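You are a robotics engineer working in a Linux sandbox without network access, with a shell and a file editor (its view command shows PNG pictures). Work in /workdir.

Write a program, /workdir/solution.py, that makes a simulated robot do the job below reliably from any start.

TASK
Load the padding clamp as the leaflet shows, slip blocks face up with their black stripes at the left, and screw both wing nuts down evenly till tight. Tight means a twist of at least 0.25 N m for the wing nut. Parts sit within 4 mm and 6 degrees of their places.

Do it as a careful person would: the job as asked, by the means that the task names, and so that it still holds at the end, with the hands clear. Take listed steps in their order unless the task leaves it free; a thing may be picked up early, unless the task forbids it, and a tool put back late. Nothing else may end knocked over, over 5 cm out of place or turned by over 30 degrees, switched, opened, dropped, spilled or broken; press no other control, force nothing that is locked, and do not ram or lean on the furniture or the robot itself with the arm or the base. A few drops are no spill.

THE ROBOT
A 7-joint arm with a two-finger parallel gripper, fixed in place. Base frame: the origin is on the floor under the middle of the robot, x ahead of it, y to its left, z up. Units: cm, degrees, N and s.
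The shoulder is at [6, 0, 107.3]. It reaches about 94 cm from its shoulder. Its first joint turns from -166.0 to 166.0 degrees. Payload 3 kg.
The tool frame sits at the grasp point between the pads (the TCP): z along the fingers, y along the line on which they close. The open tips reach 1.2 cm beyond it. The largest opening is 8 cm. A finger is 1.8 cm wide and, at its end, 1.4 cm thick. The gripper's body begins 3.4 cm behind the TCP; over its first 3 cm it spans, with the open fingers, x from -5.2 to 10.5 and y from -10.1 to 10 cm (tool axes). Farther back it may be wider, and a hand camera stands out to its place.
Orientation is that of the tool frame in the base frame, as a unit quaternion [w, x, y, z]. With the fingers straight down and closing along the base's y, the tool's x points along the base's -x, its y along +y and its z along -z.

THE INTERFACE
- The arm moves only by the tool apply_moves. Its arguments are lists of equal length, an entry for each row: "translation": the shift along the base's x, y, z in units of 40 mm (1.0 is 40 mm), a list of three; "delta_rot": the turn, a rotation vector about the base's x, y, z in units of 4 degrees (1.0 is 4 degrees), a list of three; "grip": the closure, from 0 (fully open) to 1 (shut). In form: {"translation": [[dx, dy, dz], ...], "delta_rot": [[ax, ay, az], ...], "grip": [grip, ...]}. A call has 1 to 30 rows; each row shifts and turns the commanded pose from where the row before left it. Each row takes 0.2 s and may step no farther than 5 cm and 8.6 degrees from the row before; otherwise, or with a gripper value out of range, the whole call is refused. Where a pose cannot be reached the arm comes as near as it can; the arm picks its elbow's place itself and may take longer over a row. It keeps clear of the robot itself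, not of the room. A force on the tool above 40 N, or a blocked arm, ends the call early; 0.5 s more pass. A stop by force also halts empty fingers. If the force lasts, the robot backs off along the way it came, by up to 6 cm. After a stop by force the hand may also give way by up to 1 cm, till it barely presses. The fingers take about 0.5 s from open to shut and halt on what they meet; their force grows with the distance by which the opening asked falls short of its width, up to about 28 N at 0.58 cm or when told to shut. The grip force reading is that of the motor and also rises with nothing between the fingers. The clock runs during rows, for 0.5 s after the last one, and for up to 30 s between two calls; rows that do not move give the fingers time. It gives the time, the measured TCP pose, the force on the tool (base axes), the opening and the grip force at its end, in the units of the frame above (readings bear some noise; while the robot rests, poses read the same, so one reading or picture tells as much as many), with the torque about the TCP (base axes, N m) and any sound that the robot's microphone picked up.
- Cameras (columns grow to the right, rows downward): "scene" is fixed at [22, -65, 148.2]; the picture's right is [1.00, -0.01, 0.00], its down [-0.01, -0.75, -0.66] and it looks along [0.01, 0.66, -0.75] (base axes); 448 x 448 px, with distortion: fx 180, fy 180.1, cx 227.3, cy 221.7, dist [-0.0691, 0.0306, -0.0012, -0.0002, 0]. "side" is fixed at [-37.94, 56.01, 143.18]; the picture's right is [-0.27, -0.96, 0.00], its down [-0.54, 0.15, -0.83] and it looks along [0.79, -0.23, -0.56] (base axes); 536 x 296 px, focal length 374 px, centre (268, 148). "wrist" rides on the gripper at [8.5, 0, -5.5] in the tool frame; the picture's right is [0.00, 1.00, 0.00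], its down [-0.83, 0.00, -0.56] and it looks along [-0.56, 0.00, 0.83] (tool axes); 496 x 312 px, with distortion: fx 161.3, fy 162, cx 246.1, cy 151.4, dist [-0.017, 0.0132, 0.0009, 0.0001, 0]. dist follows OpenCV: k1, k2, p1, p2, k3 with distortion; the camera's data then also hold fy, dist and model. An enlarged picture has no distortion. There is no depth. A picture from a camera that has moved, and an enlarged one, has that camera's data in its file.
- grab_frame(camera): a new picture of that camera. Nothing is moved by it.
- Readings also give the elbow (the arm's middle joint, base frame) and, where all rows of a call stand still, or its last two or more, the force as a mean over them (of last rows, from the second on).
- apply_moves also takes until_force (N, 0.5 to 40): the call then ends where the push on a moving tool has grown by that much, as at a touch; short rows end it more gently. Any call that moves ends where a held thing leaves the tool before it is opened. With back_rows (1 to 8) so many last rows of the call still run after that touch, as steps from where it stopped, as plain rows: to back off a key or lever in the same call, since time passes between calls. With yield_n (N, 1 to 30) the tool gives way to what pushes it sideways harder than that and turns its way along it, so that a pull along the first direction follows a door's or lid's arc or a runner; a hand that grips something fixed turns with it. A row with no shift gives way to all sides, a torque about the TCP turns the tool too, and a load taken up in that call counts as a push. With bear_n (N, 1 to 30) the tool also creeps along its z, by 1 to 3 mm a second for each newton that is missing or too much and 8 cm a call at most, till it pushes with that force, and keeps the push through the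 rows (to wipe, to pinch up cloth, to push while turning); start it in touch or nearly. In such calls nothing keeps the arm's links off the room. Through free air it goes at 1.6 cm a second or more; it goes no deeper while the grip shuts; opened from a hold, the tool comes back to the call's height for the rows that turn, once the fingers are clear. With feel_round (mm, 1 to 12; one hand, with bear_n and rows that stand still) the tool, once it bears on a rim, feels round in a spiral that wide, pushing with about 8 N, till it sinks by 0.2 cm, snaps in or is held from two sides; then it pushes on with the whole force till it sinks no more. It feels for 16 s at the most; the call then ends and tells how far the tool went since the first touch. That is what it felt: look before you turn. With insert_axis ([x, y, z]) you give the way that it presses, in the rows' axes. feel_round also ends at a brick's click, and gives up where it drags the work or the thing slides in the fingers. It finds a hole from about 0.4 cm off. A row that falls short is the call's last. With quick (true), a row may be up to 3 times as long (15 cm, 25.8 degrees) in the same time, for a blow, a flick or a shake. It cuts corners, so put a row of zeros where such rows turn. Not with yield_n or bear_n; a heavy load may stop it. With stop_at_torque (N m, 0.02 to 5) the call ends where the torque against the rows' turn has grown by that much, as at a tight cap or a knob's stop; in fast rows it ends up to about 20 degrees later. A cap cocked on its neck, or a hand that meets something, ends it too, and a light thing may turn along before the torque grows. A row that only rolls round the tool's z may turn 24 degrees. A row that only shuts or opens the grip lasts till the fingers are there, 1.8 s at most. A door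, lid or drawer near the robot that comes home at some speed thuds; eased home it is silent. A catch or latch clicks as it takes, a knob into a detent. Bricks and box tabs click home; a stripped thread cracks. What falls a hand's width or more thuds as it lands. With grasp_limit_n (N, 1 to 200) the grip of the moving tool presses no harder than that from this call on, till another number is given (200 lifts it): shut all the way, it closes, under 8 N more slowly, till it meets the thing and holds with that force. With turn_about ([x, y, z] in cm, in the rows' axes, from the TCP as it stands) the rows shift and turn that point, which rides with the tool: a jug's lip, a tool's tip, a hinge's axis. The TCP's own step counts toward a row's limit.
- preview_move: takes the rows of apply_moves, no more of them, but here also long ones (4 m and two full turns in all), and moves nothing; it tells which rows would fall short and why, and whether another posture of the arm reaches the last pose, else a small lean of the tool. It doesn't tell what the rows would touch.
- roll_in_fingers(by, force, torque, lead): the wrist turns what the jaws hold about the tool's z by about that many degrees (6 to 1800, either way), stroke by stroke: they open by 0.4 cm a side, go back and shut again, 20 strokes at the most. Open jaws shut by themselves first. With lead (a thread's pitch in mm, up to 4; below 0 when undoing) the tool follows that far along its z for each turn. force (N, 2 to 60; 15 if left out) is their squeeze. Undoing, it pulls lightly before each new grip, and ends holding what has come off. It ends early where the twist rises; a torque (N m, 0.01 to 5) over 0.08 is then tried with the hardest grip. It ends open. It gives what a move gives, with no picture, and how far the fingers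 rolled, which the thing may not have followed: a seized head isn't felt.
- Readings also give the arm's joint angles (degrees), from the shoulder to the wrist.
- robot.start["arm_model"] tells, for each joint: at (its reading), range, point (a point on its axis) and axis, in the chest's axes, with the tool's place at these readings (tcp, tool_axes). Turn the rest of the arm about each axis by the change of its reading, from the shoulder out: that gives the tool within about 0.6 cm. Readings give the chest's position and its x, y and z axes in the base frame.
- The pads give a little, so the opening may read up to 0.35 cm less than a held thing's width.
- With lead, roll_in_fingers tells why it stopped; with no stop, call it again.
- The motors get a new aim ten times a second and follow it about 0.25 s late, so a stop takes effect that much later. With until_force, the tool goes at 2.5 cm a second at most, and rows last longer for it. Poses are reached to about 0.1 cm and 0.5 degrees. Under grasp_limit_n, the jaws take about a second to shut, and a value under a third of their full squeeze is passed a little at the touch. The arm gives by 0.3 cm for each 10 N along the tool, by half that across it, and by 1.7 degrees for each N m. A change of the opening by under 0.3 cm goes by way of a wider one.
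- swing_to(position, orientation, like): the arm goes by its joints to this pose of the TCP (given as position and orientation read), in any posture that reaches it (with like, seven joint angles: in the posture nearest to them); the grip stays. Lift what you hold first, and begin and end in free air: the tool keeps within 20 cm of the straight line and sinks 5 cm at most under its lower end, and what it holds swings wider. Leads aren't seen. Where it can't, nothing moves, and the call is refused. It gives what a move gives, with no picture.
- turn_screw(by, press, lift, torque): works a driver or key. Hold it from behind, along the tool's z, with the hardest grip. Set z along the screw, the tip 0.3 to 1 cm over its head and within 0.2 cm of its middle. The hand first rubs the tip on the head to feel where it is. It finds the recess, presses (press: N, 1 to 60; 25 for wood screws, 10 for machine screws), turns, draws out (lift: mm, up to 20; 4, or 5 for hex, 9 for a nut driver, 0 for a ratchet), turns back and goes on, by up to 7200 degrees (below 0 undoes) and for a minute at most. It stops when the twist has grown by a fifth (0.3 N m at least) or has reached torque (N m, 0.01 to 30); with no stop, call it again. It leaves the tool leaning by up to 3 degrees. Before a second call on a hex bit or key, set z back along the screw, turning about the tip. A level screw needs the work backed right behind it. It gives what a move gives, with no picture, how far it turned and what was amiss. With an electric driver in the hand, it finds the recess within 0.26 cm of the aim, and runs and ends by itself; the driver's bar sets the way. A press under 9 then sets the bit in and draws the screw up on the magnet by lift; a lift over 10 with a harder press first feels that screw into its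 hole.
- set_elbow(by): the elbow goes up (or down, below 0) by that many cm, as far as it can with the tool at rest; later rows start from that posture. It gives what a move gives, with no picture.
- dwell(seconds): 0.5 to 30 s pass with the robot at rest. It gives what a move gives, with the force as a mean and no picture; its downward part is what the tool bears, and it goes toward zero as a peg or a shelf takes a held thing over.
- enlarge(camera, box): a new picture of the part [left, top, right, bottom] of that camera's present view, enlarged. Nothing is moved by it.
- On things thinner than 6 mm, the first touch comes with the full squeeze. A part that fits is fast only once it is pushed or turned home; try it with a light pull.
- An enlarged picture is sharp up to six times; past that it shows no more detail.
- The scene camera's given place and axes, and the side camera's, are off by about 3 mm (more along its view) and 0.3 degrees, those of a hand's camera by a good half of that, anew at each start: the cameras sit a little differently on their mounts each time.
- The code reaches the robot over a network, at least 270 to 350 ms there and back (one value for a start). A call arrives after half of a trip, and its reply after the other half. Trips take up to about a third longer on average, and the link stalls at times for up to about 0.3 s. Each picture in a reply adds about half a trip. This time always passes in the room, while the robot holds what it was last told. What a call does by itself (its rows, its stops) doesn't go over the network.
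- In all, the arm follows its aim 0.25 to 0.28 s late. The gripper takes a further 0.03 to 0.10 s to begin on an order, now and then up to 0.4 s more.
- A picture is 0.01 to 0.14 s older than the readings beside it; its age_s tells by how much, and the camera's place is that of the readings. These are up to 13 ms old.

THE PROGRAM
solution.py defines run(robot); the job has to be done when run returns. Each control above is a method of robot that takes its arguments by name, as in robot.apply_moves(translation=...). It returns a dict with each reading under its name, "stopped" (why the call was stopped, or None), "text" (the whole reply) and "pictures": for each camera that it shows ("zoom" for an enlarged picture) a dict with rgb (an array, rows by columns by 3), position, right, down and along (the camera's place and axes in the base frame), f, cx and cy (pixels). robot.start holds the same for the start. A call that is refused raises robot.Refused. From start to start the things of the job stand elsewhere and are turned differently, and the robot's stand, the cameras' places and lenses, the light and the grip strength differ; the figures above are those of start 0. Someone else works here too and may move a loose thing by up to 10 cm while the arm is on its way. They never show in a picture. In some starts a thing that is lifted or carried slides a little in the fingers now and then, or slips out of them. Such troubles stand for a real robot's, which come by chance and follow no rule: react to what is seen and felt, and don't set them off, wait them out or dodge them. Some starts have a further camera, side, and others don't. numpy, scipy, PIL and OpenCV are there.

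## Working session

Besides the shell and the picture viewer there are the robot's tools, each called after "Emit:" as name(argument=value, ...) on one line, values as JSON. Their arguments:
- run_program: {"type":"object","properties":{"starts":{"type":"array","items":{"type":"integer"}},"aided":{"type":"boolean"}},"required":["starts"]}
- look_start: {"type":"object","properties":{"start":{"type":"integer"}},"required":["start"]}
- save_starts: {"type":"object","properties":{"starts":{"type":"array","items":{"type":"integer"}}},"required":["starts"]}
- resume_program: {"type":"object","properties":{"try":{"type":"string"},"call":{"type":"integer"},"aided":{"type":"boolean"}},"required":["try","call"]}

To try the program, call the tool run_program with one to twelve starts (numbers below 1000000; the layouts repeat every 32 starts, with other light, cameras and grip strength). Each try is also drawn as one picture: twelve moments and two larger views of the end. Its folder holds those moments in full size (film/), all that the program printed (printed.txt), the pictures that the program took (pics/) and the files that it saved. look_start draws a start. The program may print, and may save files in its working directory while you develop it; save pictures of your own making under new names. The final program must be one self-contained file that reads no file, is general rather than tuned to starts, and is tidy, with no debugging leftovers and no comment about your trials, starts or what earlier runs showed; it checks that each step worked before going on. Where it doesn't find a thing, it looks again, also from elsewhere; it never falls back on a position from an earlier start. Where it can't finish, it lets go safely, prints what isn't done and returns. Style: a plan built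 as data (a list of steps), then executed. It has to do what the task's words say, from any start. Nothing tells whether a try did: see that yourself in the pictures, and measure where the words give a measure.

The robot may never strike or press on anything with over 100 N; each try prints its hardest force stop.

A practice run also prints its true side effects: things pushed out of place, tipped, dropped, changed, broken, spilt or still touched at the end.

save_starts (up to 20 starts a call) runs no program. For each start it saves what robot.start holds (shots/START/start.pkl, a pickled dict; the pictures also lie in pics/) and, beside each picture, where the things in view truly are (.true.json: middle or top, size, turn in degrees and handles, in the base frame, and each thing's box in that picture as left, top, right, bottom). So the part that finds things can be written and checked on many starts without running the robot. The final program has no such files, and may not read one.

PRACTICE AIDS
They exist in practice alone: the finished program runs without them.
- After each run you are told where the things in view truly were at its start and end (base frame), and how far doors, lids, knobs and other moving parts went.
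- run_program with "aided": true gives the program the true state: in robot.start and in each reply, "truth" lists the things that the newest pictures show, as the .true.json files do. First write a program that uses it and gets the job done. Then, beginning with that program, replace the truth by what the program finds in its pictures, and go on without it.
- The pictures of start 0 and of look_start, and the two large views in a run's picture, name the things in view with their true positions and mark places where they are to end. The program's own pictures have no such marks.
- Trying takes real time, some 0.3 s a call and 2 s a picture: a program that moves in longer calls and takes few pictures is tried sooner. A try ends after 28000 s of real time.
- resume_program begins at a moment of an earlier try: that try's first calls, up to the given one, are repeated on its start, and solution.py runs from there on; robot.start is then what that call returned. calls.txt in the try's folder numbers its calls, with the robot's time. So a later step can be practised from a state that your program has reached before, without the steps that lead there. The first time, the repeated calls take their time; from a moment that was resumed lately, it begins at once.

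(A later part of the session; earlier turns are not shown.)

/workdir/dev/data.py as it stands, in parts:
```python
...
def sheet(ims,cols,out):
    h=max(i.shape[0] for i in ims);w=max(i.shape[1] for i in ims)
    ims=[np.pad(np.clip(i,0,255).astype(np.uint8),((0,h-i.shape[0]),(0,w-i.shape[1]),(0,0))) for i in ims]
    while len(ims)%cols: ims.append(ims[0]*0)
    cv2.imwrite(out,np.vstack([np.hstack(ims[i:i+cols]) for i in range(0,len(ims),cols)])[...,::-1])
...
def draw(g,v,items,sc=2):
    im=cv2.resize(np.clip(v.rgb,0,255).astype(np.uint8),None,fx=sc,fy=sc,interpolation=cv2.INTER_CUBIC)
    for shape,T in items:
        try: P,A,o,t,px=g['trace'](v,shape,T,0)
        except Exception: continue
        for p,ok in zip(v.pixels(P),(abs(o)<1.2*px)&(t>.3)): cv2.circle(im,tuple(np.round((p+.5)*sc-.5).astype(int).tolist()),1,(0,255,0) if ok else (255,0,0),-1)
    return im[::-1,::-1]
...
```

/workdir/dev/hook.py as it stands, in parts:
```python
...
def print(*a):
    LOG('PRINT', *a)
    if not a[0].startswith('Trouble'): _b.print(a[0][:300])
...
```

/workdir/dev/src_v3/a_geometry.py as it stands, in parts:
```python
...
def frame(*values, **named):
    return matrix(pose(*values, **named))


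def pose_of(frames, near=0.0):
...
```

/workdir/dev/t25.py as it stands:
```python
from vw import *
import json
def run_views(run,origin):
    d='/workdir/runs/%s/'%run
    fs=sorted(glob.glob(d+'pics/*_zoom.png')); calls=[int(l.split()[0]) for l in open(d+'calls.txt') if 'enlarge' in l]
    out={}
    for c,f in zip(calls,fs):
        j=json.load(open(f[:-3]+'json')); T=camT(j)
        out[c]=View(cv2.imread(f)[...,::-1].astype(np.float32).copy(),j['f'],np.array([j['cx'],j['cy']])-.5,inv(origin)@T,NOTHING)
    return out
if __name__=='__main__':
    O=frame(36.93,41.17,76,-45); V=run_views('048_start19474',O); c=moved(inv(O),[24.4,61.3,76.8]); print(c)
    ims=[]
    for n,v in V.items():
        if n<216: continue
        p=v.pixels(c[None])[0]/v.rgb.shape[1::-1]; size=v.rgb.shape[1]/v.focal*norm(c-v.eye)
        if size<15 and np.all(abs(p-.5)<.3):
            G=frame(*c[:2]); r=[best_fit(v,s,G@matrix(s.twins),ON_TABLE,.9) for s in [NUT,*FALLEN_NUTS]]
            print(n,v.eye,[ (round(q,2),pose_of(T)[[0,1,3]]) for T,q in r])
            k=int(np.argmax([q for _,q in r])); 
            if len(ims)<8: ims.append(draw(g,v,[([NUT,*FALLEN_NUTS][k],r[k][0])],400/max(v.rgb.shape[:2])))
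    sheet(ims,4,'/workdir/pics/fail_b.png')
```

```bash
cd /workdir && cat src/f_job.py
```

```text
# ---------------------------------------------------------------- the job

HOME = (0, 2, 0)
STATIONS = [(-31, 2, 0), (31, 2, 0), HOME, (-38, 14, 0), (-16, -4, 0), (16, -4, 0), (38, 14, 0)]
THREAD_PITCH = 0.125
FREE_RUN = 360 * ((STUD_TOP - BAR_TOP) / THREAD_PITCH - 1.5)   # the turn in which a nut is clear of the bar
FORK, FORK_OPEN = 1.9, 5.6    # the opening that drives the wings, and the one that passes them
FORK_HEIGHT = 12.5
FORK_LAG = 40.0               # by how much the wings trail the hand that drives them
SNUG = 0.14                   # the twist, in N m, of a nut that bears on the bar
TIGHT, MOST_TWIST = 0.45, 1.15   # the twist asked for on top of a nut's drag, and the most in all


@dataclass
class Screw:
    """A wing nut on its stud."""
    nut: Part
    wings: float          # their yaw
    turned: float         # since the nut met the stud
    drag: float = 0.0     # the twist under which it last ran
    tight: bool = False


class Job:
    def __init__(self, robot):
        self.bench = Bench()
        self.arm = Arm(robot, self.bench)
        self.parts = self.bench.parts
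        self.table_hue = None
        self.held = self.grasp = None
        self.screws = {}

    def route(self, goal):
        solids = hand_boxes(max(self.arm.width, self.arm.opening))
        if self.held:
            solids = np.concatenate([solids, inv(self.grasp.hand) @ self.held.shape.solids])
        return self.bench.route(self.arm.pose, goal, solids)

    def go(self, goal):
        self.arm.move(*self.route(goal), shift=LADEN_STEP if self.held else FREE_STEP)

    def mind_elbow(self, limit):
        if abs(self.arm.reading['joint angles'][2]) > limit:
            self.withdraw()
            self.arm.ease_elbow()

    def look_at(self, shape, placed):
        there = [part for part in self.parts.values()
                 if part.place is not None and norm((part.place - placed)[:3, 3]) < 1]
        return self.arm.look(corners(placed @ grown(shape.solids, 1.5)), self.bench.solids(there))

    def look_over(self, station):
        """A picture of the table round the station, without the parts that are known to lie there."""
        bench = self.bench
        poses = np.array([viewpoint(station, 46, 90, pitch) for pitch in (0, -8, 8, -16, -24)])
        self.go(poses[bench.in_reach(poses, 3).argmax()])
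        self.arm.ease_elbow()
        blinds = np.concatenate([bench.solids(), *(grown(part.solids, 0.5) for part in bench.loose)])
        return self.arm.look(corners(frame(*station) @ boxes((24, 23, 0))), blinds)

    # finding things

    def find_clamp(self):
        arm, bench = self.arm, self.bench
        for azimuth in (35, 0, 70, 50, 15, -35, 100, -70):
            bench.origin = frame(z=TABLE_HEIGHT)
            station = pose(*moved(frame(SHOULDER[0], yaw=azimuth), [42, 0, 42]), azimuth)
            arm.move(pose(*arm.pose[:2], 42, *arm.pose[3:]), station)
            ground = matrix(station) @ frame(12, 0, -42)
            with suppress(Trouble):
                view = arm.look(corners(ground @ boxes((30, 44, 0))), NOTHING)
                return self.face_clamp(self.spot_clamp(view, ground[:3, 3], 50))
        raise Trouble('the clamp and its leaflet are not in sight')

    def spot_clamp(self, view, middle, radius):
        guesses = [spot @ twin for spot in search(view, CLAMP, middle, radius, 1.5) for twin in matrix(CLAMP.twins)]
        placed, agrees = best_fit(view, CLAMP, guesses, ON_TABLE, 1.5)
        if agrees < 0.6:
            raise Trouble('the clamp is not in sight')
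        return placed @ frame(yaw=180 * (inv(self.bench.origin @ placed)[1, 3] > 0))

    def face_clamp(self, placed):
        """Take the clamp's frame for the bench's, and make sure of it from the front."""
        arm, bench = self.arm, self.bench
        bench.origin = bench.origin @ placed
        station = bench.hand_pose(matrix(viewpoint(HOME, 46)))
        if not bench.in_reach(station[None])[0]:
            raise Trouble('the clamp is out of reach')
        arm.move(station)
        view = arm.look(corners(boxes((26, (-16, 26), 0))), NOTHING)
        clamp, clamp_agrees = best_fit(view, CLAMP, matrix(CLAMP.twins), ON_TABLE, 0.9)
        view.blinds = np.concatenate([view.blinds, clamp @ CLAMP.solids])
        guesses = [clamp @ frame(x) for x in np.arange(-9, 10, 1.5)]
        card, card_agrees = best_fit(view, LEAFLET, guesses, pose(2, 1, 0, 3), 1.2)
        if min(clamp_agrees, card_agrees) < 0.6:
            raise Trouble('that is not the clamp with its leaflet')
        self.table_hue = hue(view, spread(boxes((25, (-15, 5), 0))[0]))
        bench.origin, bench.leaflet = bench.origin @ clamp, inv(clamp) @ card

    def measure_clamp(self, guess=frame()):
        arm, bench, views = self.arm, self.bench, []
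        for sight in ((26, 90, -15), (25, 0, 20), (24, 90, 15, 15), (25, 180, 20), (24, 250, 10, 15)):
            self.go(viewpoint(moved(guess, (0, 0, 3)), *sight))
            views.append(arm.look(corners(guess @ grown(CLAMP.solids, 1)), NOTHING))
        placed, mount, agrees = calibrate(views, bench.clamp, guess)
        if agrees < 0.6:
            raise Trouble('the views of the clamp do not agree')
        bench.follow(placed)
        arm.mount = arm.mount @ mount

    def check_clamp(self):
        """See, past the part in the hand, that the clamp still stands where it was measured."""
        arm, bench = self.arm, self.bench
        blinds = [arm.hand @ inv(self.grasp.hand) @ self.held.shape.solids, *(part.solids for part in bench.loose)]
        view = arm.look(corners(grown(CLAMP.solids, 1)), np.concatenate(blinds))
        placed, agrees = best_fit(view, bench.clamp, [np.eye(4)], pose(0.3, 0.3, 0, 1), 0.6)
        if agrees < 0.55 or offset(CLAMP, placed, np.eye(4)) > 0.6:
            raise Trouble('the clamp has moved')

    def follow_clamp(self):
        """Look for the clamp where it was, then further round, and measure it anew if it has moved."""
        self.withdraw()
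        view = self.arm.look(corners(boxes((26, 18, 0))), self.bench.leaflet @ UNDER_LEAFLET)
        for ticks, least in (((0, -0.4, 0.4), 0.62), (range(-10, 11), 0.68)):
            guesses = [frame(x, y) for x, y in product(ticks, repeat=2)]
            placed, agrees = best_fit(view, self.bench.clamp, guesses, ON_TABLE, 0.5)
            if agrees > least:
                if offset(CLAMP, placed, np.eye(4)) > 0.45:
                    self.measure_clamp(placed)
                return
        raise Trouble('the clamp is not in sight')

    def fit_slab(self, view, shape, guess, freedom, reach):
        """The frame of the slab near the guess, if one of its shape and colour is there."""
        placed, agrees = best_fit(view, shape, guess @ matrix(shape.twins), freedom, reach)
        expected = self.table_hue + (tones(shape.paint[1][1]) - tones(TABLE_COLOUR))[1:]
        with suppress(Trouble):
            if agrees >= 0.55 and norm(hue(view, spread(placed @ shape.solids[0])) - expected) < 0.28:
                return placed
        return None

    def confirm(self, part, guess, freedom=ON_TABLE):
        """Look closely where a part should be, and note how it lies. Tells whether it is there."""
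        view = self.look_at(part.shape, guess)
        if part.shape is NUT:
            part.place, part.fallen = fit_nut(view, guess)
        else:
            part.place = self.fit_slab(view, part.shape, guess, freedom, 0.6)
        if part.place is not None and dot(part.place[:3, 0], guess[:3, 0]) < 0:
            part.place = part.place @ frame(yaw=(part.fallen or part.shape).period)
        return part.place is not None

    def candidates(self, view, shape, station):
        if shape is NUT:
            return specks(view, station, 26)
        fits = (self.fit_slab(view, shape, spot, ON_TABLE, 0.9) for spot in search(view, shape, station, 33, 2.5))
        return (placed for placed in fits if placed is not None)

    def recognise(self, view, part, station):
        for guess in self.candidates(view, part.shape, station):
            with suppress(Trouble):
                if self.confirm(part, guess):
                    view.blinds = np.concatenate([view.blinds, grown(part.solids, 0.5)])
                    return True
        return False

    def find_parts(self, needed=None):
        """Look for all that is not yet in the clamp."""
        missing = [part for part in self.parts.values() if not part.seated]
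        for part in missing:
            part.place = None
        for station in STATIONS:
            with suppress(Trouble):
                view = self.look_over(station)
                missing = [part for part in missing if not self.recognise(view, part, station)]
            if not missing:
                return
        if needed is None or needed in missing:
            raise Trouble(f'the {(needed or missing[0]).name} is not in sight')

    def check_seat(self, part):
        """See whether the part lies where it belongs."""
        error = offset(part.shape, part.place, part.seat) if self.confirm(part, part.seat, ANYHOW) else np.inf
        part.seated = error < 0.6
        if error > 3:
            part.place = None

    # handling parts

    def hover(self, part):
        """Go over the part, see exactly how it lies, and settle on a grasp."""
        bench = self.bench
        for _ in range(3):
            (grasp, direct), upright = bench.choose_grasp(part), not part.fallen
            above = bench.hand_pose(part.place @ grasp.hand) + [pose(z=height) for height in (7, 9, 11, 13)]
            self.go(above[np.argmax(clearance(matrix(above), hand_boxes(8), bench.obstacles()) > 0.3)])
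            if not self.confirm(part, part.place):
                raise Trouble(f'the {part.name} is no longer where it was')
            if upright == (not part.fallen) and np.isfinite(bench.pick_costs(part, [grasp], part.place)[0]):
                return grasp, direct
        raise Trouble(f'the hand cannot get at the {part.name}')

    def pick(self, part):
        """Take the part from where it lies. Tells whether the grasp serves for seating it."""
        arm, (grasp, direct) = self.arm, self.hover(part)
        goal = self.bench.hand_pose(part.place @ grasp.hand)
        arm.jaws(grasp.opening)
        arm.move(goal + pose(z=4))
        if not arm.move(goal + pose(z=0.5), shift=0.5, until_force=4):
            arm.move(goal, shift=0.25, until_force=4)
        if arm.pose[2] > goal[2] + 0.3:
            raise Trouble(f'the fingers met something above the {part.name}')
        hold = inv(part.place) @ arm.hand if grasp.hold is None else grasp.hold
        arm.jaws(0)
        if arm.width < 0.15 or (abs(arm.width - grasp.width) > 0.4 and (direct or part.shape is not NUT)):
            raise Trouble(f'the fingers missed the {part.name}')
        self.held, self.grasp = part, replace(grasp, hand=hold, opening=max(grasp.width, arm.width) + JAW_PLAY)
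        part.place = None
        return direct

    def let_go(self):
        arm = self.arm
        if self.held:
            self.held.place = arm.hand @ inv(self.grasp.hand)
        arm.jaws(self.grasp.opening if self.held else arm.width + JAW_PLAY)
        self.held = None
        if arm.pose[2] < 20:
            arm.move(arm.pose + pose(z=max(6, 14 - arm.pose[2]) if norm(arm.pose[:2]) < 19 else 6))
        arm.jaws(8)

    def put_down(self, height):
        part, bench = self.held, self.bench
        choices = []
        for spot in islice(bench.free_spots(part, self.grasp, self.arm.hand @ inv(self.grasp.hand)), 15):
            with suppress(Trouble):
                choices.append((spot, self.route(bench.hand_pose(spot @ self.grasp.hand) + pose(z=height))))
        if not choices:
            raise Trouble(f'there is no room to put the {part.name} down')
        spot, route = min(choices, key=lambda choice: round(np.max(choice[1], axis=0)[2]))
        self.arm.move(*route, shift=LADEN_STEP)
        self.arm.lower(route[-1][2] - height + 0.05, 3)
        self.let_go()
        part.place = spot

    def tip_back(self):
        """Swing the hand on the spot, just clear of the table, so that the fallen nut in it tips towards its foot."""
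        arm, nut, start = self.arm, self.held, self.arm.pose
        height, pitch = pose_of(self.grasp.hand)[[2, 4]]
        nut.fallen = None
        arm.move(start + pose(z=0.8), pose(*start[:2], start[2] + 0.9, start[3], pitch))
        arm.lower(height, 3)
        self.let_go()
        nut.place = frame(*start[:2], yaw=start[3] + 90)

    def fetch(self, part):
        """Take the part so that it can be seated, by way of a free spot where need be."""
        self.mind_elbow(20)
        for _ in range(6):
            if not self.pick(part):
                self.put_down(0.6)
            elif part.fallen:
                self.tip_back()
            else:
                return
        raise Trouble(f'no good hold on the {part.name}')

    def gauge_hold(self):
        """See how the part sits in the fingers."""
        part, hand = self.held, self.arm.hand
        expected = hand @ inv(self.grasp.hand)
        view = self.look_at(part.shape, expected)
        slides = [pose(x, pitch=pitch) for x, pitch in product((0, -0.8, 0.8), (0, -10, 10))]
        placed, agrees = best_fit(view, part.shape, hand @ matrix(slides) @ inv(self.grasp.hand), IN_JAWS, 0.5)
        if agrees < 0.5:
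            raise Trouble(f'the {part.name} does not sit in the fingers as it should')
        self.grasp.hand = inv(placed) @ hand

    def insert(self):
        """Let the held slab down into the clamp."""
        arm, bench, part = self.arm, self.bench, self.held
        for force in (6, 6, 10, 10):
            nearest = wrap(0, pose_of(arm.hand @ inv(self.grasp.hand))[3], part.shape.period)
            (landing,), _ = bench.landings(part, [self.grasp], [nearest, nearest + part.shape.period])
            mouth = frame(z=part.mouth, yaw=pose_of(landing)[3])
            self.go(bench.hand_pose(mouth @ self.grasp.hand) + pose(z=STUD_TOP + 1.7 - part.mouth))
            self.gauge_hold()
            self.check_clamp()
            (landing,), (cost,) = bench.landings(part, [self.grasp], [pose_of(mouth)[3]])
            if np.isinf(cost):
                raise Trouble(f'the {part.name} has slid too far in the fingers')
            entry, end = (bench.hand_pose(placed @ self.grasp.hand) for placed in (mouth, landing))
            arm.settle(entry + pose(z=0.5))
            arm.move(entry - pose(z=0.8), end - pose(z=0.1), shift=0.4, turn=1, until_force=force)
            if arm.pose[2] < end[2] + 0.3:
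                return
        raise Trouble(f'the {part.name} does not go in')

    def lay_in(self, name):
        part = self.parts[name]
        if part.place is None:
            self.go(viewpoint(part.seat[:3, 3], 24, 90, 15, 15))
            self.check_seat(part)
            if part.seated:
                return
        if part.place is None:
            self.find_parts(part)
        self.fetch(part)
        self.insert()
        self.let_go()
        self.check_seat(part)
        if not part.seated:
            raise Trouble(f'the {name} does not lie in its place')

    # the wing nuts

    def start_nut(self, name):
        arm, nut = self.arm, self.parts[name]
        if nut.place is None:
            self.find_parts(nut)
        for other in self.bench.loose:
            if other.shape is NUT and other.place[1, 3] < nut.place[1, 3]:
                nut.place, nut.fallen, other.place, other.fallen = other.place, other.fallen, nut.place, nut.fallen
        self.fetch(nut)
        hold = pose_of(self.grasp.hand)
        start = pose(*nut.seat[:3, 3], self.bench.easy_yaw(nut.seat[:3, 3]) + 135) + pose(z=hold[2])
        self.go(start + pose(z=2))
        self.check_clamp()
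        arm.settle(start + pose(z=1))
        if not arm.lower(start[2] - 0.6, 4):
            raise Trouble(f'the {name} did not meet its stud')
        arm.move(arm.pose - pose(yaw=270), turn=10, bear_n=4, stop_at_torque=0.25)
        end = arm.pose
        if not arm.move(end + pose(z=0.8), shift=0.1, until_force=4):
            raise Trouble(f'the {name} did not take the thread')
        self.screws[name] = Screw(nut, end[3] - hold[3], start[3] - end[3])
        nut.seated, nut.place, self.held = True, nut.seat, None
        arm.jaws(FORK_OPEN)

    def fork(self, screw):
        """Set the fingers on either side of the hub, where a turn of the hand drives the wings."""
        arm, stud = self.arm, screw.nut.seat[:3, 3]
        arm.opening = FORK_OPEN
        if norm(arm.pose[:3] - [*stud[:2], FORK_HEIGHT]) > 1:
            self.mind_elbow(60)
            above = self.bench.unwound(pose(*stud[:2], FORK_HEIGHT + 4, arm.pose[3]))
            self.go(above)
            if arm.move(above - pose(z=3.7), shift=0.5, until_force=5):
                raise Trouble(f'the fingers met something beside the {screw.nut.name}')
        for skew in (15, 105):
            start = pose(*stud[:2], FORK_HEIGHT, wrap(screw.wings - skew, self.bench.easy_yaw(stud) + 50, 180))
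            arm.spin(start[3], 20)
            arm.move(start + pose(z=0.15 * (abs(arm.pose[2] - FORK_HEIGHT) < 0.1)))
            arm.jaws(FORK)
            if arm.width < FORK + 0.5:
                return start
            arm.jaws(FORK_OPEN)
        raise Trouble(f'the fingers do not close round the {screw.nut.name}')

    def stroke(self, screw):
        """Turn a nut on: by half a turn while it is clear of the bar, then by a slow quarter turn."""
        arm, start = self.arm, self.fork(screw)
        angle, pace = (205, 12) if screw.turned < FREE_RUN else (115, 2)
        goal = max(start[3] - angle, self.bench.easy_yaw(start[:3]) - 145)
        stopped = True
        while stopped and not screw.tight and arm.pose[3] > goal + 5:
            stopped = arm.spin(goal, pace, stop_at_torque=0.2)
            screw.tight = stopped and self.pull_up(screw)
            if not screw.tight:
                screw.drag = arm.reading['ft_torque'][2]
                goal, pace = max(goal, arm.pose[3] - 60), 2
        screw.wings = arm.pose[3] + FORK_LAG
        screw.turned += start[3] + 15 - screw.wings
        arm.jaws(FORK_OPEN)
        if screw.tight and screw.turned < FREE_RUN:
            screw.tight = False
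            raise Trouble(f'the {screw.nut.name} jams before it is down')

    def pull_up(self, screw):
        """Go on by small steps. Tells whether the twist soars, as it does on a tight nut."""
        for _ in range(6):
            self.arm.spin(self.arm.pose[3] - 2, 2.5)
            if self.arm.reading['ft_torque'][2] > min(screw.drag + TIGHT, MOST_TWIST):
                return True
        return False

    def screw_down(self):
        """Always turn the nut that is behind, till both are tight."""
        while loose := [screw for screw in self.screws.values() if not screw.tight]:
            screw = min(loose, key=lambda screw: (max(screw.drag, SNUG),
                                                  screw.turned - 30 * np.sign(screw.nut.seat[0, 3] * self.arm.pose[0])))
            if screw.turned > 2 * FREE_RUN:
                raise Trouble(f'the {screw.nut.name} does not get tight')
            self.stroke(screw)

    def retighten(self):
        for screw in self.screws.values():
            screw.tight = False
        self.screw_down()

    # after trouble, and at the end

    def recover(self):
        """Free the hand, forget where loose parts lay, and make sure of the clamp."""
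        self.arm.jaws(self.arm.opening)
        if self.held and self.arm.width > 0.15:
            with suppress(Trouble):
                self.put_down(2.5)
        self.let_go()
        for part in self.bench.loose:
            part.place = None
        self.follow_clamp()

    def withdraw(self):
        self.go(viewpoint(HOME, 46))


PLAN = [
    ('find the clamp and its leaflet', Job.find_clamp),
    ('measure the clamp', Job.measure_clamp),
    ('find the parts', Job.find_parts),
    ('lay in the yellow slip block', Job.lay_in, 'yellow slip block'),
    ('lay in the pink slip block', Job.lay_in, 'pink slip block'),
    ('lay in the white slip block', Job.lay_in, 'white slip block'),
    ('lay in the green slip block', Job.lay_in, 'green slip block'),
    ('lay on the pressing board', Job.lay_in, 'pressing board'),
    ('put the clamp bar over the studs', Job.lay_in, 'clamp bar'),
    ('start the right wing nut', Job.start_nut, 'right wing nut'),
    ('start the left wing nut', Job.start_nut, 'left wing nut'),
    ('screw both wing nuts down evenly till tight', Job.screw_down),
    ('try both wing nuts once more', Job.retighten),
    ('take the hand away', Job.withdraw),
]
ATTEMPTS = 8


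def attempt(job, action, *arguments):
    for _ in range(ATTEMPTS):
        try:
            action(job, *arguments)
            return True
        except (Trouble, job.arm.robot.Refused) as trouble:
            print(f'Trouble: {trouble}')
            with suppress(Trouble, job.arm.robot.Refused):
                job.recover()
    return False


def run(robot):
    job = Job(robot)
    for index, (_, *step) in enumerate(PLAN):
        if not attempt(job, *step):
            print('Not done: ' + '; '.join(title for title, *_ in PLAN[index:]))
            return
    print('The clamp is loaded and both wing nuts are tight.')
```

```bash
cd /workdir && cat src/d_planning.py src/e_arm.py; cat dev/vw.py
```

```text
# ---------------------------------------------------------------- planning

TABLE_HEIGHT = 76.0
SHOULDER = np.array([6.0, 0.0, 107.3])
JOINT_RANGES = np.array([(-155, 155), (-97, 97), (-155, 155), (32, 171), (-155, 155), (-30, 176), (-206, 116)])
HAND = np.concatenate([
    boxes((2.1, 10.1, (3.4, 11)), ((2, 5.2), 2, (4.4, 8.7)), ((-8.6, -2), 1.3, (7.2, 10.2)),
          (1.5, (4, 10), (11, 13.5)), (4.8, 4.8, (10.7, 28))),
    frame(-9.4, 0, 6.85, pitch=-34) @ boxes((1.35, 1.3, 1.35)),
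    frame(yaw=225) @ boxes(((0, 9), 3, (11, 17)))])
BACK_OF_TABLE = boxes((90, (30.5, 80), (0, 26)), ((-56, -39.5), (19, 31), (0, 4.5)))
UNDER_LEAFLET = np.concatenate([LEAFLET_FACE @ boxes((21, (0, 30.2), (-13.5, 0))), LEAFLET.solids[1:]])
NOTHING = np.zeros((0, 4, 4))
JAW_PLAY = 0.8


@cache
def hand_boxes(opening):
    """Both finger tips, both finger roots, the gripper's body and all that rides on it."""
    fingers = [(width, (side * opening / 2, side * (opening / 2 + thickness)), height)
               for width, thickness, height in ((0.9, 1.4, (-1.2, 1.2)), (1.05, 2.55, (1.1, 3.4)))
               for side in (-1, 1)]
    return np.concatenate([boxes(*fingers), HAND])


def posture(hands):
    """Joint angles, with the elbow up, for hand frames given in the base frame."""
    upper, lower = 32.66, 39.28
    up = hands[:, :3, 2]
    head = hands[:, :3, 3] + 20.7 * up - SHOULDER
    forearm = unit(head * [1, 1, 0])
    for _ in range(8):
        outward = unit(forearm - dot(forearm, up)[:, None] * up)
        wrist = head - 8.8 * outward
        azimuth, slope = np.arctan2(wrist[:, 1], wrist[:, 0]), np.arccos(unit(wrist)[:, 2])
        stretch = np.clip(norm(wrist, axis=1), 7, 71.9)
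        above, below = (np.arccos((near ** 2 + stretch ** 2 - far ** 2) / (2 * near * stretch))
                        for near, far in ((upper, lower), (lower, upper)))
        lean, dip = slope - above - np.radians(14.63), slope + below + np.radians(12.13)
        forearm = np.c_[np.cos(azimuth) * np.sin(dip), np.sin(azimuth) * np.sin(dip), np.cos(dip)]
    hinge, pivot = np.c_[-np.sin(azimuth), np.cos(azimuth), 0 * azimuth], np.cross(up, outward)
    return np.degrees([azimuth, lean, 0 * lean, dip - lean,
                       np.arctan2(dot(np.cross(hinge, pivot), forearm), dot(hinge, pivot)),
                       np.arccos(-dot(forearm, up)),
                       np.arctan2(dot(outward, hands[:, :3, 1]), dot(outward, hands[:, :3, 0]))]).T


def line(start, goal, shift, turn):
    """Poses after `start` up to `goal`, at most `shift` and `turn` apart."""
    change = goal - start
    count = int(max(norm(change[:3]) / shift, np.abs(change[3:]).sum() / turn)) + 1
    return np.linspace(start, goal, count + 1)[1:]


def clearance(frames, solids, obstacles, enough=2.0):
    """For each frame, the least gap between the boxes that ride on it and the obstacles."""
    riders = frames[:, None] @ solids
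    sizes = np.abs(riders[:, :, None, :3, :3]).sum(-1) + np.abs(obstacles[:, :3, :3]).sum(-1)
    apart = np.abs(riders[:, :, None, :3, 3] - obstacles[:, :3, 3]) - sizes
    which, rider, obstacle = np.nonzero(apart.max(-1) < enough)
    least = np.full(len(frames), enough)
    np.minimum.at(least, which, gaps(riders[which, rider], obstacles[obstacle]))
    return least


@dataclass(eq=False)
class Grasp:
    hand: np.ndarray           # the hand's frame in the part's
    width: float
    opening: float
    cost: float
    exact: bool = False        # fit for seating the part, and not only for moving it
    hold: np.ndarray = None    # the hand's frame for putting the part down, where that is another

    @property
    def solids(self):
        return hand_boxes(self.opening)


def pinch(hand, opening, gap=0.2):
    """The hand, moved along its fingers till their open tips are just above the table."""
    lowest = corners(hand @ hand_boxes(opening)[:2])[:, 2].min()
    return hand @ frame(z=(gap - lowest) / hand[2, 2])


def slab_grasps(width, offsets, ideal):
    """Grasps across a slab, each at an offset from its middle towards the camera."""
    opening = width + JAW_PLAY
    return [Grasp(pinch(frame(-side * offset, 0, 1.3, 90 - side * 90, pitch), opening, 0.3), width, opening,
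                  abs(offset - ideal) / 5 + abs(pitch - 12) / 30, -1.5 <= offset - ideal <= 3.5 and 0 <= pitch <= 32)
            for side, offset, pitch in product((-1, 1), offsets, (-20, -10, 0, 6, 12, 16, 20, 24, 28, 32, 42))]


def nut_grasps():
    """Grasps on the hub, on both wing tips and on one wing.

    Those that lean, or in which one finger sweeps the nut to the other, serve to fetch it out of a corner.
    """
    ways = [(1.8, 0, aside, skew, abs(skew) / 20, 9)
            for aside, skew in product((0, -1.3, 1.3, -2.6, 2.6), range(-45, 46, 15))]
    ways += [(4.1, 0, aside, 90 + skew, 0.4 + abs(skew) / 10, 10)
             for aside, skew in product((0, -1.5, 1.5), (-15, -7, 0, 7, 15))]
    ways += [(0.6 + abs(skew) / 25, offset, 0, skew, 1.2 + (skew / 20) ** 2, 18)
             for offset, skew in product((-1.9, 1.9), (-35, -20, 0, 20, 35))]
    leans = list(product(range(-25, 51, 5), [0, *range(-25, -4, 4), *range(5, 26, 4)]))
    grasps = []
    for (width, offset, aside, yaw, cost, fair_roll), side, (pitch, roll) in product(ways, (0, 180), leans):
        cost += abs(aside) / 2.5 + abs(pitch) / 20 + (roll / (fair_roll - abs(aside))) ** 2
        if cost < 6.5:
            opening = width + JAW_PLAY + 2 * abs(aside)
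            hold = pinch(frame(offset, 0, 1.3, side + yaw, pitch, roll), opening)
            sweep = frame(*moved(frame(yaw=side + yaw), [0, aside, 0]))
            grasps.append(Grasp(sweep @ hold, width, opening, cost, cost < 1 and pitch == roll == aside == 0, hold))
    return grasps


def fallen_nut_grasps(swing):
    """Grasps on the wing tips, from which that swing of the hand tips the nut back, and others that only move it."""
    grasps = []
    for side, lean in ((1, swing - 30), (1, swing - 20), (-1, swing - 45), (-1, swing / 2 - 4)):
        low_corner = np.clip(side * lean / 28, -0.75, 0.75)
        hand = pinch(frame(0, 0.5, 0, side * 90, side * lean) @ frame(-low_corner, 0, 1), 5.0, 0.02)
        grasps.append(Grasp(hand, 4.0, 5.0, 0, True, frame(0, 0, 1.7, side * 90, side * (lean - swing))))
    profile = [(side * x, z - 1.03, 0) for side, (x, z) in product((-1, 1), [(0.9, 0), *WING])]
    for yaw in range(0, 360, 15):
        across, skew = moved(frame(yaw=-yaw), profile)[:, 1], abs(wrap(yaw, 0, 180))
        middle, opening = frame(yaw=yaw) @ frame(0, (across.min() + across.max()) / 2, 1.4), np.ptp(across) + 1
        grasps += [Grasp(pinch(middle @ frame(pitch=pitch, roll=roll), opening), 1.5, opening,
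                         skew / 20 + abs(pitch) / 20 + (roll * opening / 25) ** 2)
                   for pitch, roll in product(range(-25, 51, 5), (-12, -6, 0, 6, 12))]
    return grasps


@cache
def grasps_on(shape):
    if shape in FALLEN_NUTS:
        return fallen_nut_grasps(44 if shape is NUT_ON_WINGS else 65)
    if shape is NUT:
        return nut_grasps()
    if shape is BAR:
        return slab_grasps(2.8, np.r_[-10.8, -10:11, 10.8], 3)
    return slab_grasps(5.4, np.r_[-6:-2, -1.5:3.6:0.25, 4:7], 0)


@dataclass(eq=False)
class Part:
    name: str
    shape: Shape
    seat: np.ndarray           # where it belongs
    mouth: float               # the height at which it enters the clamp
    rolls: tuple = (0,)        # how it may lean at its seat, to keep the hand off the leaflet
    place: np.ndarray = None   # where it is known to lie
    fallen: Shape = None       # its shape there, if it has tipped over
    seated: bool = False

    @property
    def solids(self):
        return self.place @ (self.fallen or self.shape).solids


def job_parts():
    layers = {**{f'{name} slip block': shape for name, shape in BLOCKS.items()}, 'pressing board': BOARD}
    parts = [Part(name, shape, frame(z=LAYER * level), GUIDE_TOP, (0, 3, 6, 9))
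             for level, (name, shape) in enumerate(layers.items(), 1)]
    parts.append(Part('clamp bar', BAR, frame(z=6 * LAYER), STUD_TOP))
    parts += [Part(f'{side} wing nut', NUT, frame(x, 0, STUD_TOP), STUD_TOP)
              for side, x in (('left', -STUD_X), ('right', STUD_X))]
    return {part.name: part for part in parts}


class Bench:
    """What is known of the table, and how the hand can move over it."""

    def __init__(self):
        self.origin = frame(z=TABLE_HEIGHT)
        self.table = np.eye(4)     # where the clamp stood at first
        self.leaflet = np.eye(4)
        self.parts = job_parts()

    @property
    def fixtures(self):
        return np.concatenate([CLAMP.solids, self.leaflet @ UNDER_LEAFLET])

    @property
    def loose(self):
        """The parts that are known to lie about."""
        return [part for part in self.parts.values() if part.place is not None and not part.seated]

    @property
    def clamp(self):
        """The clamp's shape with what has been put into it."""
        load = [part.solids for part in self.parts.values() if part.seated]
        return replace(CLAMP, solids=np.concatenate([CLAMP.solids, *load]))

    def follow(self, clamp):
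        """Move the bench's frame to where the clamp is seen."""
        self.origin, self.table, self.leaflet = self.origin @ clamp, inv(clamp) @ self.table, inv(clamp) @ self.leaflet
        for part in self.loose:
            part.place = inv(clamp) @ part.place

    def solids(self, but=()):
        lying = [part for part in self.parts.values() if part.place is not None and part not in but]
        return np.concatenate([self.fixtures, *(part.solids for part in lying)])

    def obstacles(self, but=()):
        return np.concatenate([self.solids(but), self.table @ BACK_OF_TABLE])

    def easy_yaw(self, points):
        """The hand's yaw at which the last joint is in the middle of its range."""
        ray = points - moved(inv(self.origin), SHOULDER)
        return wrap(np.degrees(np.arctan2(ray[..., 1], ray[..., 0])), -pose_of(self.origin)[3]) + 45

    def unwound(self, at):
        """The pose, turned back if the last joint is near an end of its range."""
        easy = self.easy_yaw(at[:3])
        return pose(*at[:3], np.clip(at[3], easy - 135, easy + 135), *at[4:])

    def hand_pose(self, hands):
        return pose_of(hands, self.easy_yaw(hands[..., :3, 3]))

    def in_reach(self, poses, spare=0.0):
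        joints = posture(self.origin @ matrix(poses))
        joints[:, 6] = wrap(joints[:, 6], self.easy_yaw(poses[:, :3]) - poses[:, 3] - 45)
        return np.all((joints > JOINT_RANGES[:, 0] + spare) & (joints < JOINT_RANGES[:, 1] - spare), axis=1)

    def route(self, start, goal, solids):
        """Poses that lead up, across and down, no higher than is needed."""
        obstacles, middle = self.obstacles(), pose(0, -8, 0, self.easy_yaw(np.zeros(3)))
        if clearance(matrix([goal]), solids, obstacles)[0] < 0.1:
            raise Trouble('the hand has no room where it should go')
        out, home = (end + pose(2 * np.sign(end[0]), -12) for end in (start, goal))
        detours = [], [out], [home], [middle], [out, middle], [middle, home], [self.unwound(start)]
        for lift, detour in product(np.arange(0.6, 40, 2), detours):
            height = min(start[2], goal[2] - 0.6) + lift
            stops = [pose(*stop[:2], max(stop[2], height), *stop[3:]) for stop in (start, *detour, goal)]
            across = np.concatenate([stops[:1], *(line(*leg, 1.5, 6) for leg in zip(stops, stops[1:]))])
            if not self.in_reach(across[min(3, len(across) - 1):]).all():
                continue
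            room = clearance(matrix(across), solids, obstacles)
            widening = 0.1 * np.arange(len(room)) - 0.15
            if np.all(room > np.clip(np.minimum(room[0] + widening, room[-1] + widening[::-1]), 0.15, 1.5)):
                return [*stops, goal]
        raise Trouble('the hand finds no way')

    def awkwardness(self, grasps, placed, obstacles, least_room=0.3):
        """The cost of each grasp on a part that lies at `placed`; infinite where it cannot be had."""
        hands = placed @ np.array([grasp.hand for grasp in grasps])
        room = clearance(hands, np.array([grasp.solids for grasp in grasps]), obstacles, 1.2)
        poses = self.hand_pose(hands)
        possible = (room > least_room) & self.in_reach(poses, 7) & self.in_reach(poses + pose(z=7), 7)
        return np.where(possible, 5 * (1.2 - room) ** 2, np.inf)

    def pick_costs(self, part, grasps, placed):
        obstacles = self.obstacles([part])
        costs = self.awkwardness(grasps, placed, obstacles) + [grasp.cost for grasp in grasps]
        if swings := [index for index, grasp in enumerate(grasps) if grasp.exact and part.fallen]:
            ends = [replace(grasps[index], hand=grasps[index].hold) for index in swings]
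            costs[swings] += self.awkwardness(ends, placed, obstacles)
        return costs

    def landings(self, part, grasps, yaws=None):
        """For each grasp, the part's frame when it is let go in the clamp, and the cost of that."""
        obstacles = np.array([box for box in self.fixtures if corners([box])[:, 2].max() > part.seat[2, 3] + 0.1])
        ways = list(product(part.rolls, yaws or np.arange(0, 360, part.shape.period)))
        frames = part.seat @ np.array([frame(z=3.5 * np.radians(roll), roll=roll) @ frame(yaw=yaw)
                                       for roll, yaw in ways])
        costs = np.array([self.awkwardness(grasps, placed, obstacles, 0.1) + roll / 5
                          for placed, (roll, _) in zip(frames, ways)])
        return frames[costs.argmin(0)], costs.min(0)

    def seating_costs(self, part):
        """The grasps with which the part can be put in its place, or stood up, and what each costs there."""
        grasps = [grasp for grasp in grasps_on(part.fallen or part.shape) if grasp.exact]
        costs = np.zeros(len(grasps)) if part.fallen else self.landings(part, grasps)[1]
        if np.isinf(costs.min()):
            raise Trouble(f'the hand has no room to put the {part.name} in')
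        good = np.flatnonzero(costs < costs.min() + 2)
        return [grasps[index] for index in good], costs[good] - costs.min()

    def free_spots(self, part, grasp, near):
        """Places to put the part down and take it anew: first those near by, with room, off the table's edge."""
        grasps, costs = self.seating_costs(part)
        spots = matrix([pose(side * x, y, 0, pose_of(near)[3] + yaw) for side, x, y, yaw
                        in product((-1, 1), range(22, 41, 3), range(-11, 9, 3), range(0, 360, 30))])
        rim = spots[:, :3, :3] @ corners(part.shape.solids).T + spots[:, :3, 3:]
        spots, front = self.table @ spots, rim[:, 1].min(1)
        room = clearance(spots, part.shape.solids, self.obstacles([part]), 4.0)
        free = (front > -14) & (np.abs(rim[:, 0]).max(1) < 45) & (room > 1.5)
        ranks = norm((spots - near) * [5, 5, 5, 1], axis=(1, 2)) - 3 * (np.minimum(front, -4) + np.minimum(room, 4))
        for spot in spots[free][ranks[free].argsort()]:
            if (self.pick_costs(part, [grasp], spot)[0] < grasp.cost + 0.1
                    and min(self.pick_costs(part, grasps, spot) + costs) < 1.5):
                yield spot

    def choose_grasp(self, part):
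        """The best grasp for the part where it lies, and whether it does more than move it to a better spot."""
        any_grasps = grasps_on(part.fallen or part.shape)
        roundabout = self.pick_costs(part, any_grasps, part.place) + 2.5
        if np.isinf(roundabout.min()):
            raise Trouble(f'the hand cannot get at the {part.name}')
        grasps, costs = self.seating_costs(part)
        direct = self.pick_costs(part, grasps, part.place) + costs
        if direct.min() < roundabout.min():
            return grasps[direct.argmin()], True
        return any_grasps[roundabout.argmin()], False


# ---------------------------------------------------------------- moving

TOOL_AXES = np.diag([-1.0, 1.0, -1.0])
FREE_STEP, LADEN_STEP = 4.0, 2.5


class Arm:
    """The robot's controls, in the bench's frame."""

    def __init__(self, robot, bench):
        self.robot, self.bench, self.reading = robot, bench, robot.start
        self.opening = self.width
        self.lens = robot.start['pictures']['wrist']
        camera = np.eye(4)
        camera[:3] = np.transpose([self.lens[key] for key in ('right', 'down', 'along', 'position')])
        self.mount = inv(bench.origin @ self.hand) @ camera

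    @property
    def hand(self):
        hand = frame(*self.reading['position'])
        hand[:3, :3] = Rotation.from_quat(np.roll(self.reading['orientation'], -1)).as_matrix() @ TOOL_AXES
        return inv(self.bench.origin) @ hand

    @property
    def pose(self):
        hand = self.hand
        return pose_of(hand, self.bench.easy_yaw(hand[:3, 3]) - 45 - self.reading['joint angles'][6])

    @property
    def width(self):
        return self.reading['gripper_width']

    def play(self, poses, turning=True, **options):
        """Run through the poses, a row each. Tells whether a stop that was asked for has come."""
        hands = self.bench.origin @ matrix([self.pose, *poses])
        shifts = np.diff(hands[:, :3, 3], axis=0) / 4
        turns = hands[1:, :3, :3] @ np.swapaxes(hands[:-1, :3, :3], 1, 2)
        turns = Rotation.from_matrix(turns).as_rotvec(degrees=True) / 4 * turning
        closure = float(np.clip(1 - self.opening / 8, 0, 1))
        for rows in np.array_split(range(len(poses)), (len(poses) + 29) // 30):
            self.reading = self.robot.apply_moves(translation=shifts[rows].tolist(), delta_rot=turns[rows].tolist(),
                                                  grip=[closure] * len(rows), **options)
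            stop = self.reading['stopped']
            if stop and ('asked' in stop or (self.opening > 0 and 'left the tool' in stop)):
                return True
            if stop:
                raise Trouble(stop)
        return False

    def move(self, *goals, shift=FREE_STEP, turn=8.0, **options):
        """Go in straight lines, with a short rest at each goal so that no corner is cut."""
        poses = [self.pose]
        for goal in goals:
            if goal is goals[-1] or norm(goal - poses[-1]) > 0.1:
                poses += [*line(poses[-1], goal, shift, turn), goal, goal]
        turning = np.ptp(poses, axis=0)[3:].max() > 0.25
        stopped = self.play(poses[1:-1], turning, **options)
        if not options and norm((self.pose - goals[-1]) / [1, 1, 1, 4, 4, 4]) > 1:
            raise Trouble('the arm fell short')
        return stopped

    def settle(self, goal):
        """Come down to a pose in small steps, each of which corrects what the last one missed."""
        for height in (0.3, 0.15, 0):
            self.move(goal + pose(z=height))

    def spin(self, yaw, pace, **options):
        """Turn the upright hand on the spot."""
        return self.move(self.pose + pose(yaw=yaw - self.pose[3]), turn=pace, **options)

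    def lower(self, height, force):
        """Go straight down to a height, or to a touch."""
        goal = self.pose
        goal[2] = height
        return self.move(goal, shift=0.4, until_force=force)

    def jaws(self, opening):
        self.opening = opening
        self.play([self.pose] * 2, turning=False)

    def ease_elbow(self):
        """Bring a strayed elbow back up. Needs free air round the hand."""
        if abs(self.reading['joint angles'][2]) > 12:
            joints = posture((self.bench.origin @ self.hand)[None])[0]
            joints[6] = wrap(joints[6], -45)
            with suppress(self.robot.Refused):
                self.reading = self.robot.swing_to(position=self.reading['position'],
                                                   orientation=self.reading['orientation'], like=joints.tolist())

    def look(self, points, blinds):
        """An enlarged picture of the points."""
        camera, lens = self.hand @ self.mount, self.lens
        pixels = View(lens['rgb'], lens['f'], np.array([lens['cx'], lens['cy']]), camera, blinds).pixels(points)
        box = np.clip([pixels.min(0), pixels.max(0)], 0, lens['rgb'].shape[1::-1])
        if min(box[1] - box[0]) < 8:
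            raise Trouble('a thing is out of sight')
        zoom = self.robot.enlarge(camera='wrist', box=box.ravel().tolist())['pictures']['zoom']
        gripper = self.hand @ grown(hand_boxes(self.width)[:5], 0.15)
        return View(np.float32(zoom['rgb']), zoom['f'], np.array([zoom['cx'], zoom['cy']]) - 0.5, camera,
                    np.concatenate([gripper, blinds]))


def viewpoint(target, distance, yaw=90.0, pitch=0.0, bearing=20.0):
    """The hand's pose from which the camera sees the target `bearing` off the fingers' direction."""
    sight = frame(-8.5, 0, 5.5, pitch=-bearing) @ frame(z=-distance)
    return pose(*(target - moved(frame(yaw=yaw, pitch=pitch), sight[:3, 3])), yaw, pitch)
from data import *
import sys
g=load_src('a','b','c','d','e'); globals().update({k:v for k,v in g.items() if k[0]!='_'}); np.set_printoptions(precision=2,suppress=True,linewidth=200)
SH={k+' slip block':v for k,v in BLOCKS.items()}; SH.update({'pressing board':BOARD,'clamp bar':BAR,'wing nut':NUT,'padding clamp':CLAMP,'leaflet':LEAFLET})
def recs(run): return pickle.load(open(glob.glob('/workdir/runs/%s/views.pkl'%run)[0],'rb'))
def vw(r): return View(cv2.imdecode(r['png'],1).astype(np.float32),r['focal'],r['centre'],r['camera'],r['blinds'])
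def pic(r,w=420,fits=True):
    v=vw(r); return draw(g,v,[(SH[f[1]],f[3]) for f in r.get('fits',[]) if f[1] in SH] if fits else [],w/max(v.rgb.shape[:2]))
if __name__=='__main__':
    ims=[]
    for a in sys.argv[3:]:
        run,ns=a.split(':'); R=recs(run)
        ims+=[pic(R[abs(int(n))],int(sys.argv[1]),n[0]!='-') for n in ns.split(',')]
    sheet(ims,int(sys.argv[2]),'/workdir/pics/v.png')
```

```bash
cd /workdir/dev && cat data.py; cat > t36.py <<'EOF'
from t25 import *
O=frame(47.5,44.7,76,-45); V=run_views('057_start70273',O)
c=inv(O)@frame(28.4,60.6,76,-35); print(pose_of(c))
ims=[]
for n in [17,18,19,20,21,24,25,26,29,30,33,35]:
    v=V[n]; print(n,v.rgb.shape,v.eye)
    ims.append(draw(g,v,[],480/max(v.rgb.shape[:2])))
sheet(ims,4,'/workdir/pics/f70273.png')
EOF
python t36.py
```

```text
import pickle,glob,re,cv2,numpy as np
def load_src(*names):
    g={}
    for f in sorted(glob.glob('/workdir/src/*.py')):
        if not names or any(f.split('/')[-1].startswith(n) for n in names): exec(compile(open(f).read(),f,'exec'),g)
    return g
def sets():
    out={}
    for f in sorted(glob.glob('/workdir/runs/0[12][0189]_*/rec.pkl')): out[int(re.search(r'start(\d+)',f)[1])]=f
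    return dict(sorted(out.items()))
def load(s):
    d=pickle.load(open(sets()[s],'rb'))
    for r in d['rec']: r['cam']['rgb']=cv2.imdecode(r['cam']['png'],1)
    return d
def camT(c):
    T=np.eye(4); T[:3,:]=np.c_[c['right'],c['down'],c['along'],c['position']]; return T
def sheet(ims,cols,out):
    h=max(i.shape[0] for i in ims);w=max(i.shape[1] for i in ims)
    ims=[np.pad(np.clip(i,0,255).astype(np.uint8),((0,h-i.shape[0]),(0,w-i.shape[1]),(0,0))) for i in ims]
    while len(ims)%cols: ims.append(ims[0]*0)
    cv2.imwrite(out,np.vstack([np.hstack(ims[i:i+cols]) for i in range(0,len(ims),cols)])[...,::-1])
NOM=np.array([[0,.8267,.5626,-8.5],[1,0,0,0],[0,.5626,-.8267,5.5],[0,0,0,1]])
def mkview(g,r,B,mount=np.eye(4),extra=None):
    c=r['cam']; w=r['width']/2; Bi=np.linalg.inv(B)
    bl=Bi@r['hand']@g['boxes']((2.3,10.3,(3.2,11)),*[b for s in(-1,1) for b in((1.05,(s*(w-.15),s*(w+1.55)),1.35),(1.2,(s*(w+.2),s*(w+2.7)),(1,3.4)))])
    if extra is not None: bl=np.concatenate([bl,extra])
    return g['View'](c['rgb'].astype(np.float32),c['f'],np.array([c['cx'],c['cy']])-.5,Bi@r['hand']@NOM@mount,bl)
def draw(g,v,items,sc=2):
    im=cv2.resize(np.clip(v.rgb,0,255).astype(np.uint8),None,fx=sc,fy=sc,interpolation=cv2.INTER_CUBIC)
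    for shape,T in items:
        try: P,A,o,t,px=g['trace'](v,shape,T,0)
        except Exception: continue
        for p,ok in zip(v.pixels(P),(abs(o)<1.2*px)&(t>.3)): cv2.circle(im,tuple(np.round((p+.5)*sc-.5).astype(int).tolist()),1,(0,255,0) if ok else (255,0,0),-1)
    return im[::-1,::-1]
def exactB(B):
    B=B.copy(); k=5/2**.5
    if abs(B[0,0]-.7071)<.01:
        for i,o in enumerate((33.375,30.547)): B[i,3]=o+k*round((B[i,3]-o)/k)
    return B
[-24.75  -2.26   0.    10.    -0.     0.  ]
17 (312, 496, 3) [-31.   -13.53  43.22]
18 (312, 496, 3) [-31.   -13.53  43.22]
19 (312, 496, 3) [-31.   -13.53  43.22]
20 (312, 496, 3) [-31.   -13.53  43.22]
21 (312, 496, 3) [-31.   -13.53  43.22]
24 (312, 496, 3) [ 30.98 -13.71  43.15]
25 (312, 496, 3) [ 30.98 -13.71  43.14]
26 (312, 496, 3) [ 30.98 -13.71  43.14]
29 (312, 496, 3) [  0.11 -13.65  43.29]
30 (312, 496, 3) [  0.11 -13.65  43.29]
33 (312, 496, 3) [-37.97  -7.45  40.43]
35 (312, 496, 3) [-16.09 -19.57  43.29]
```

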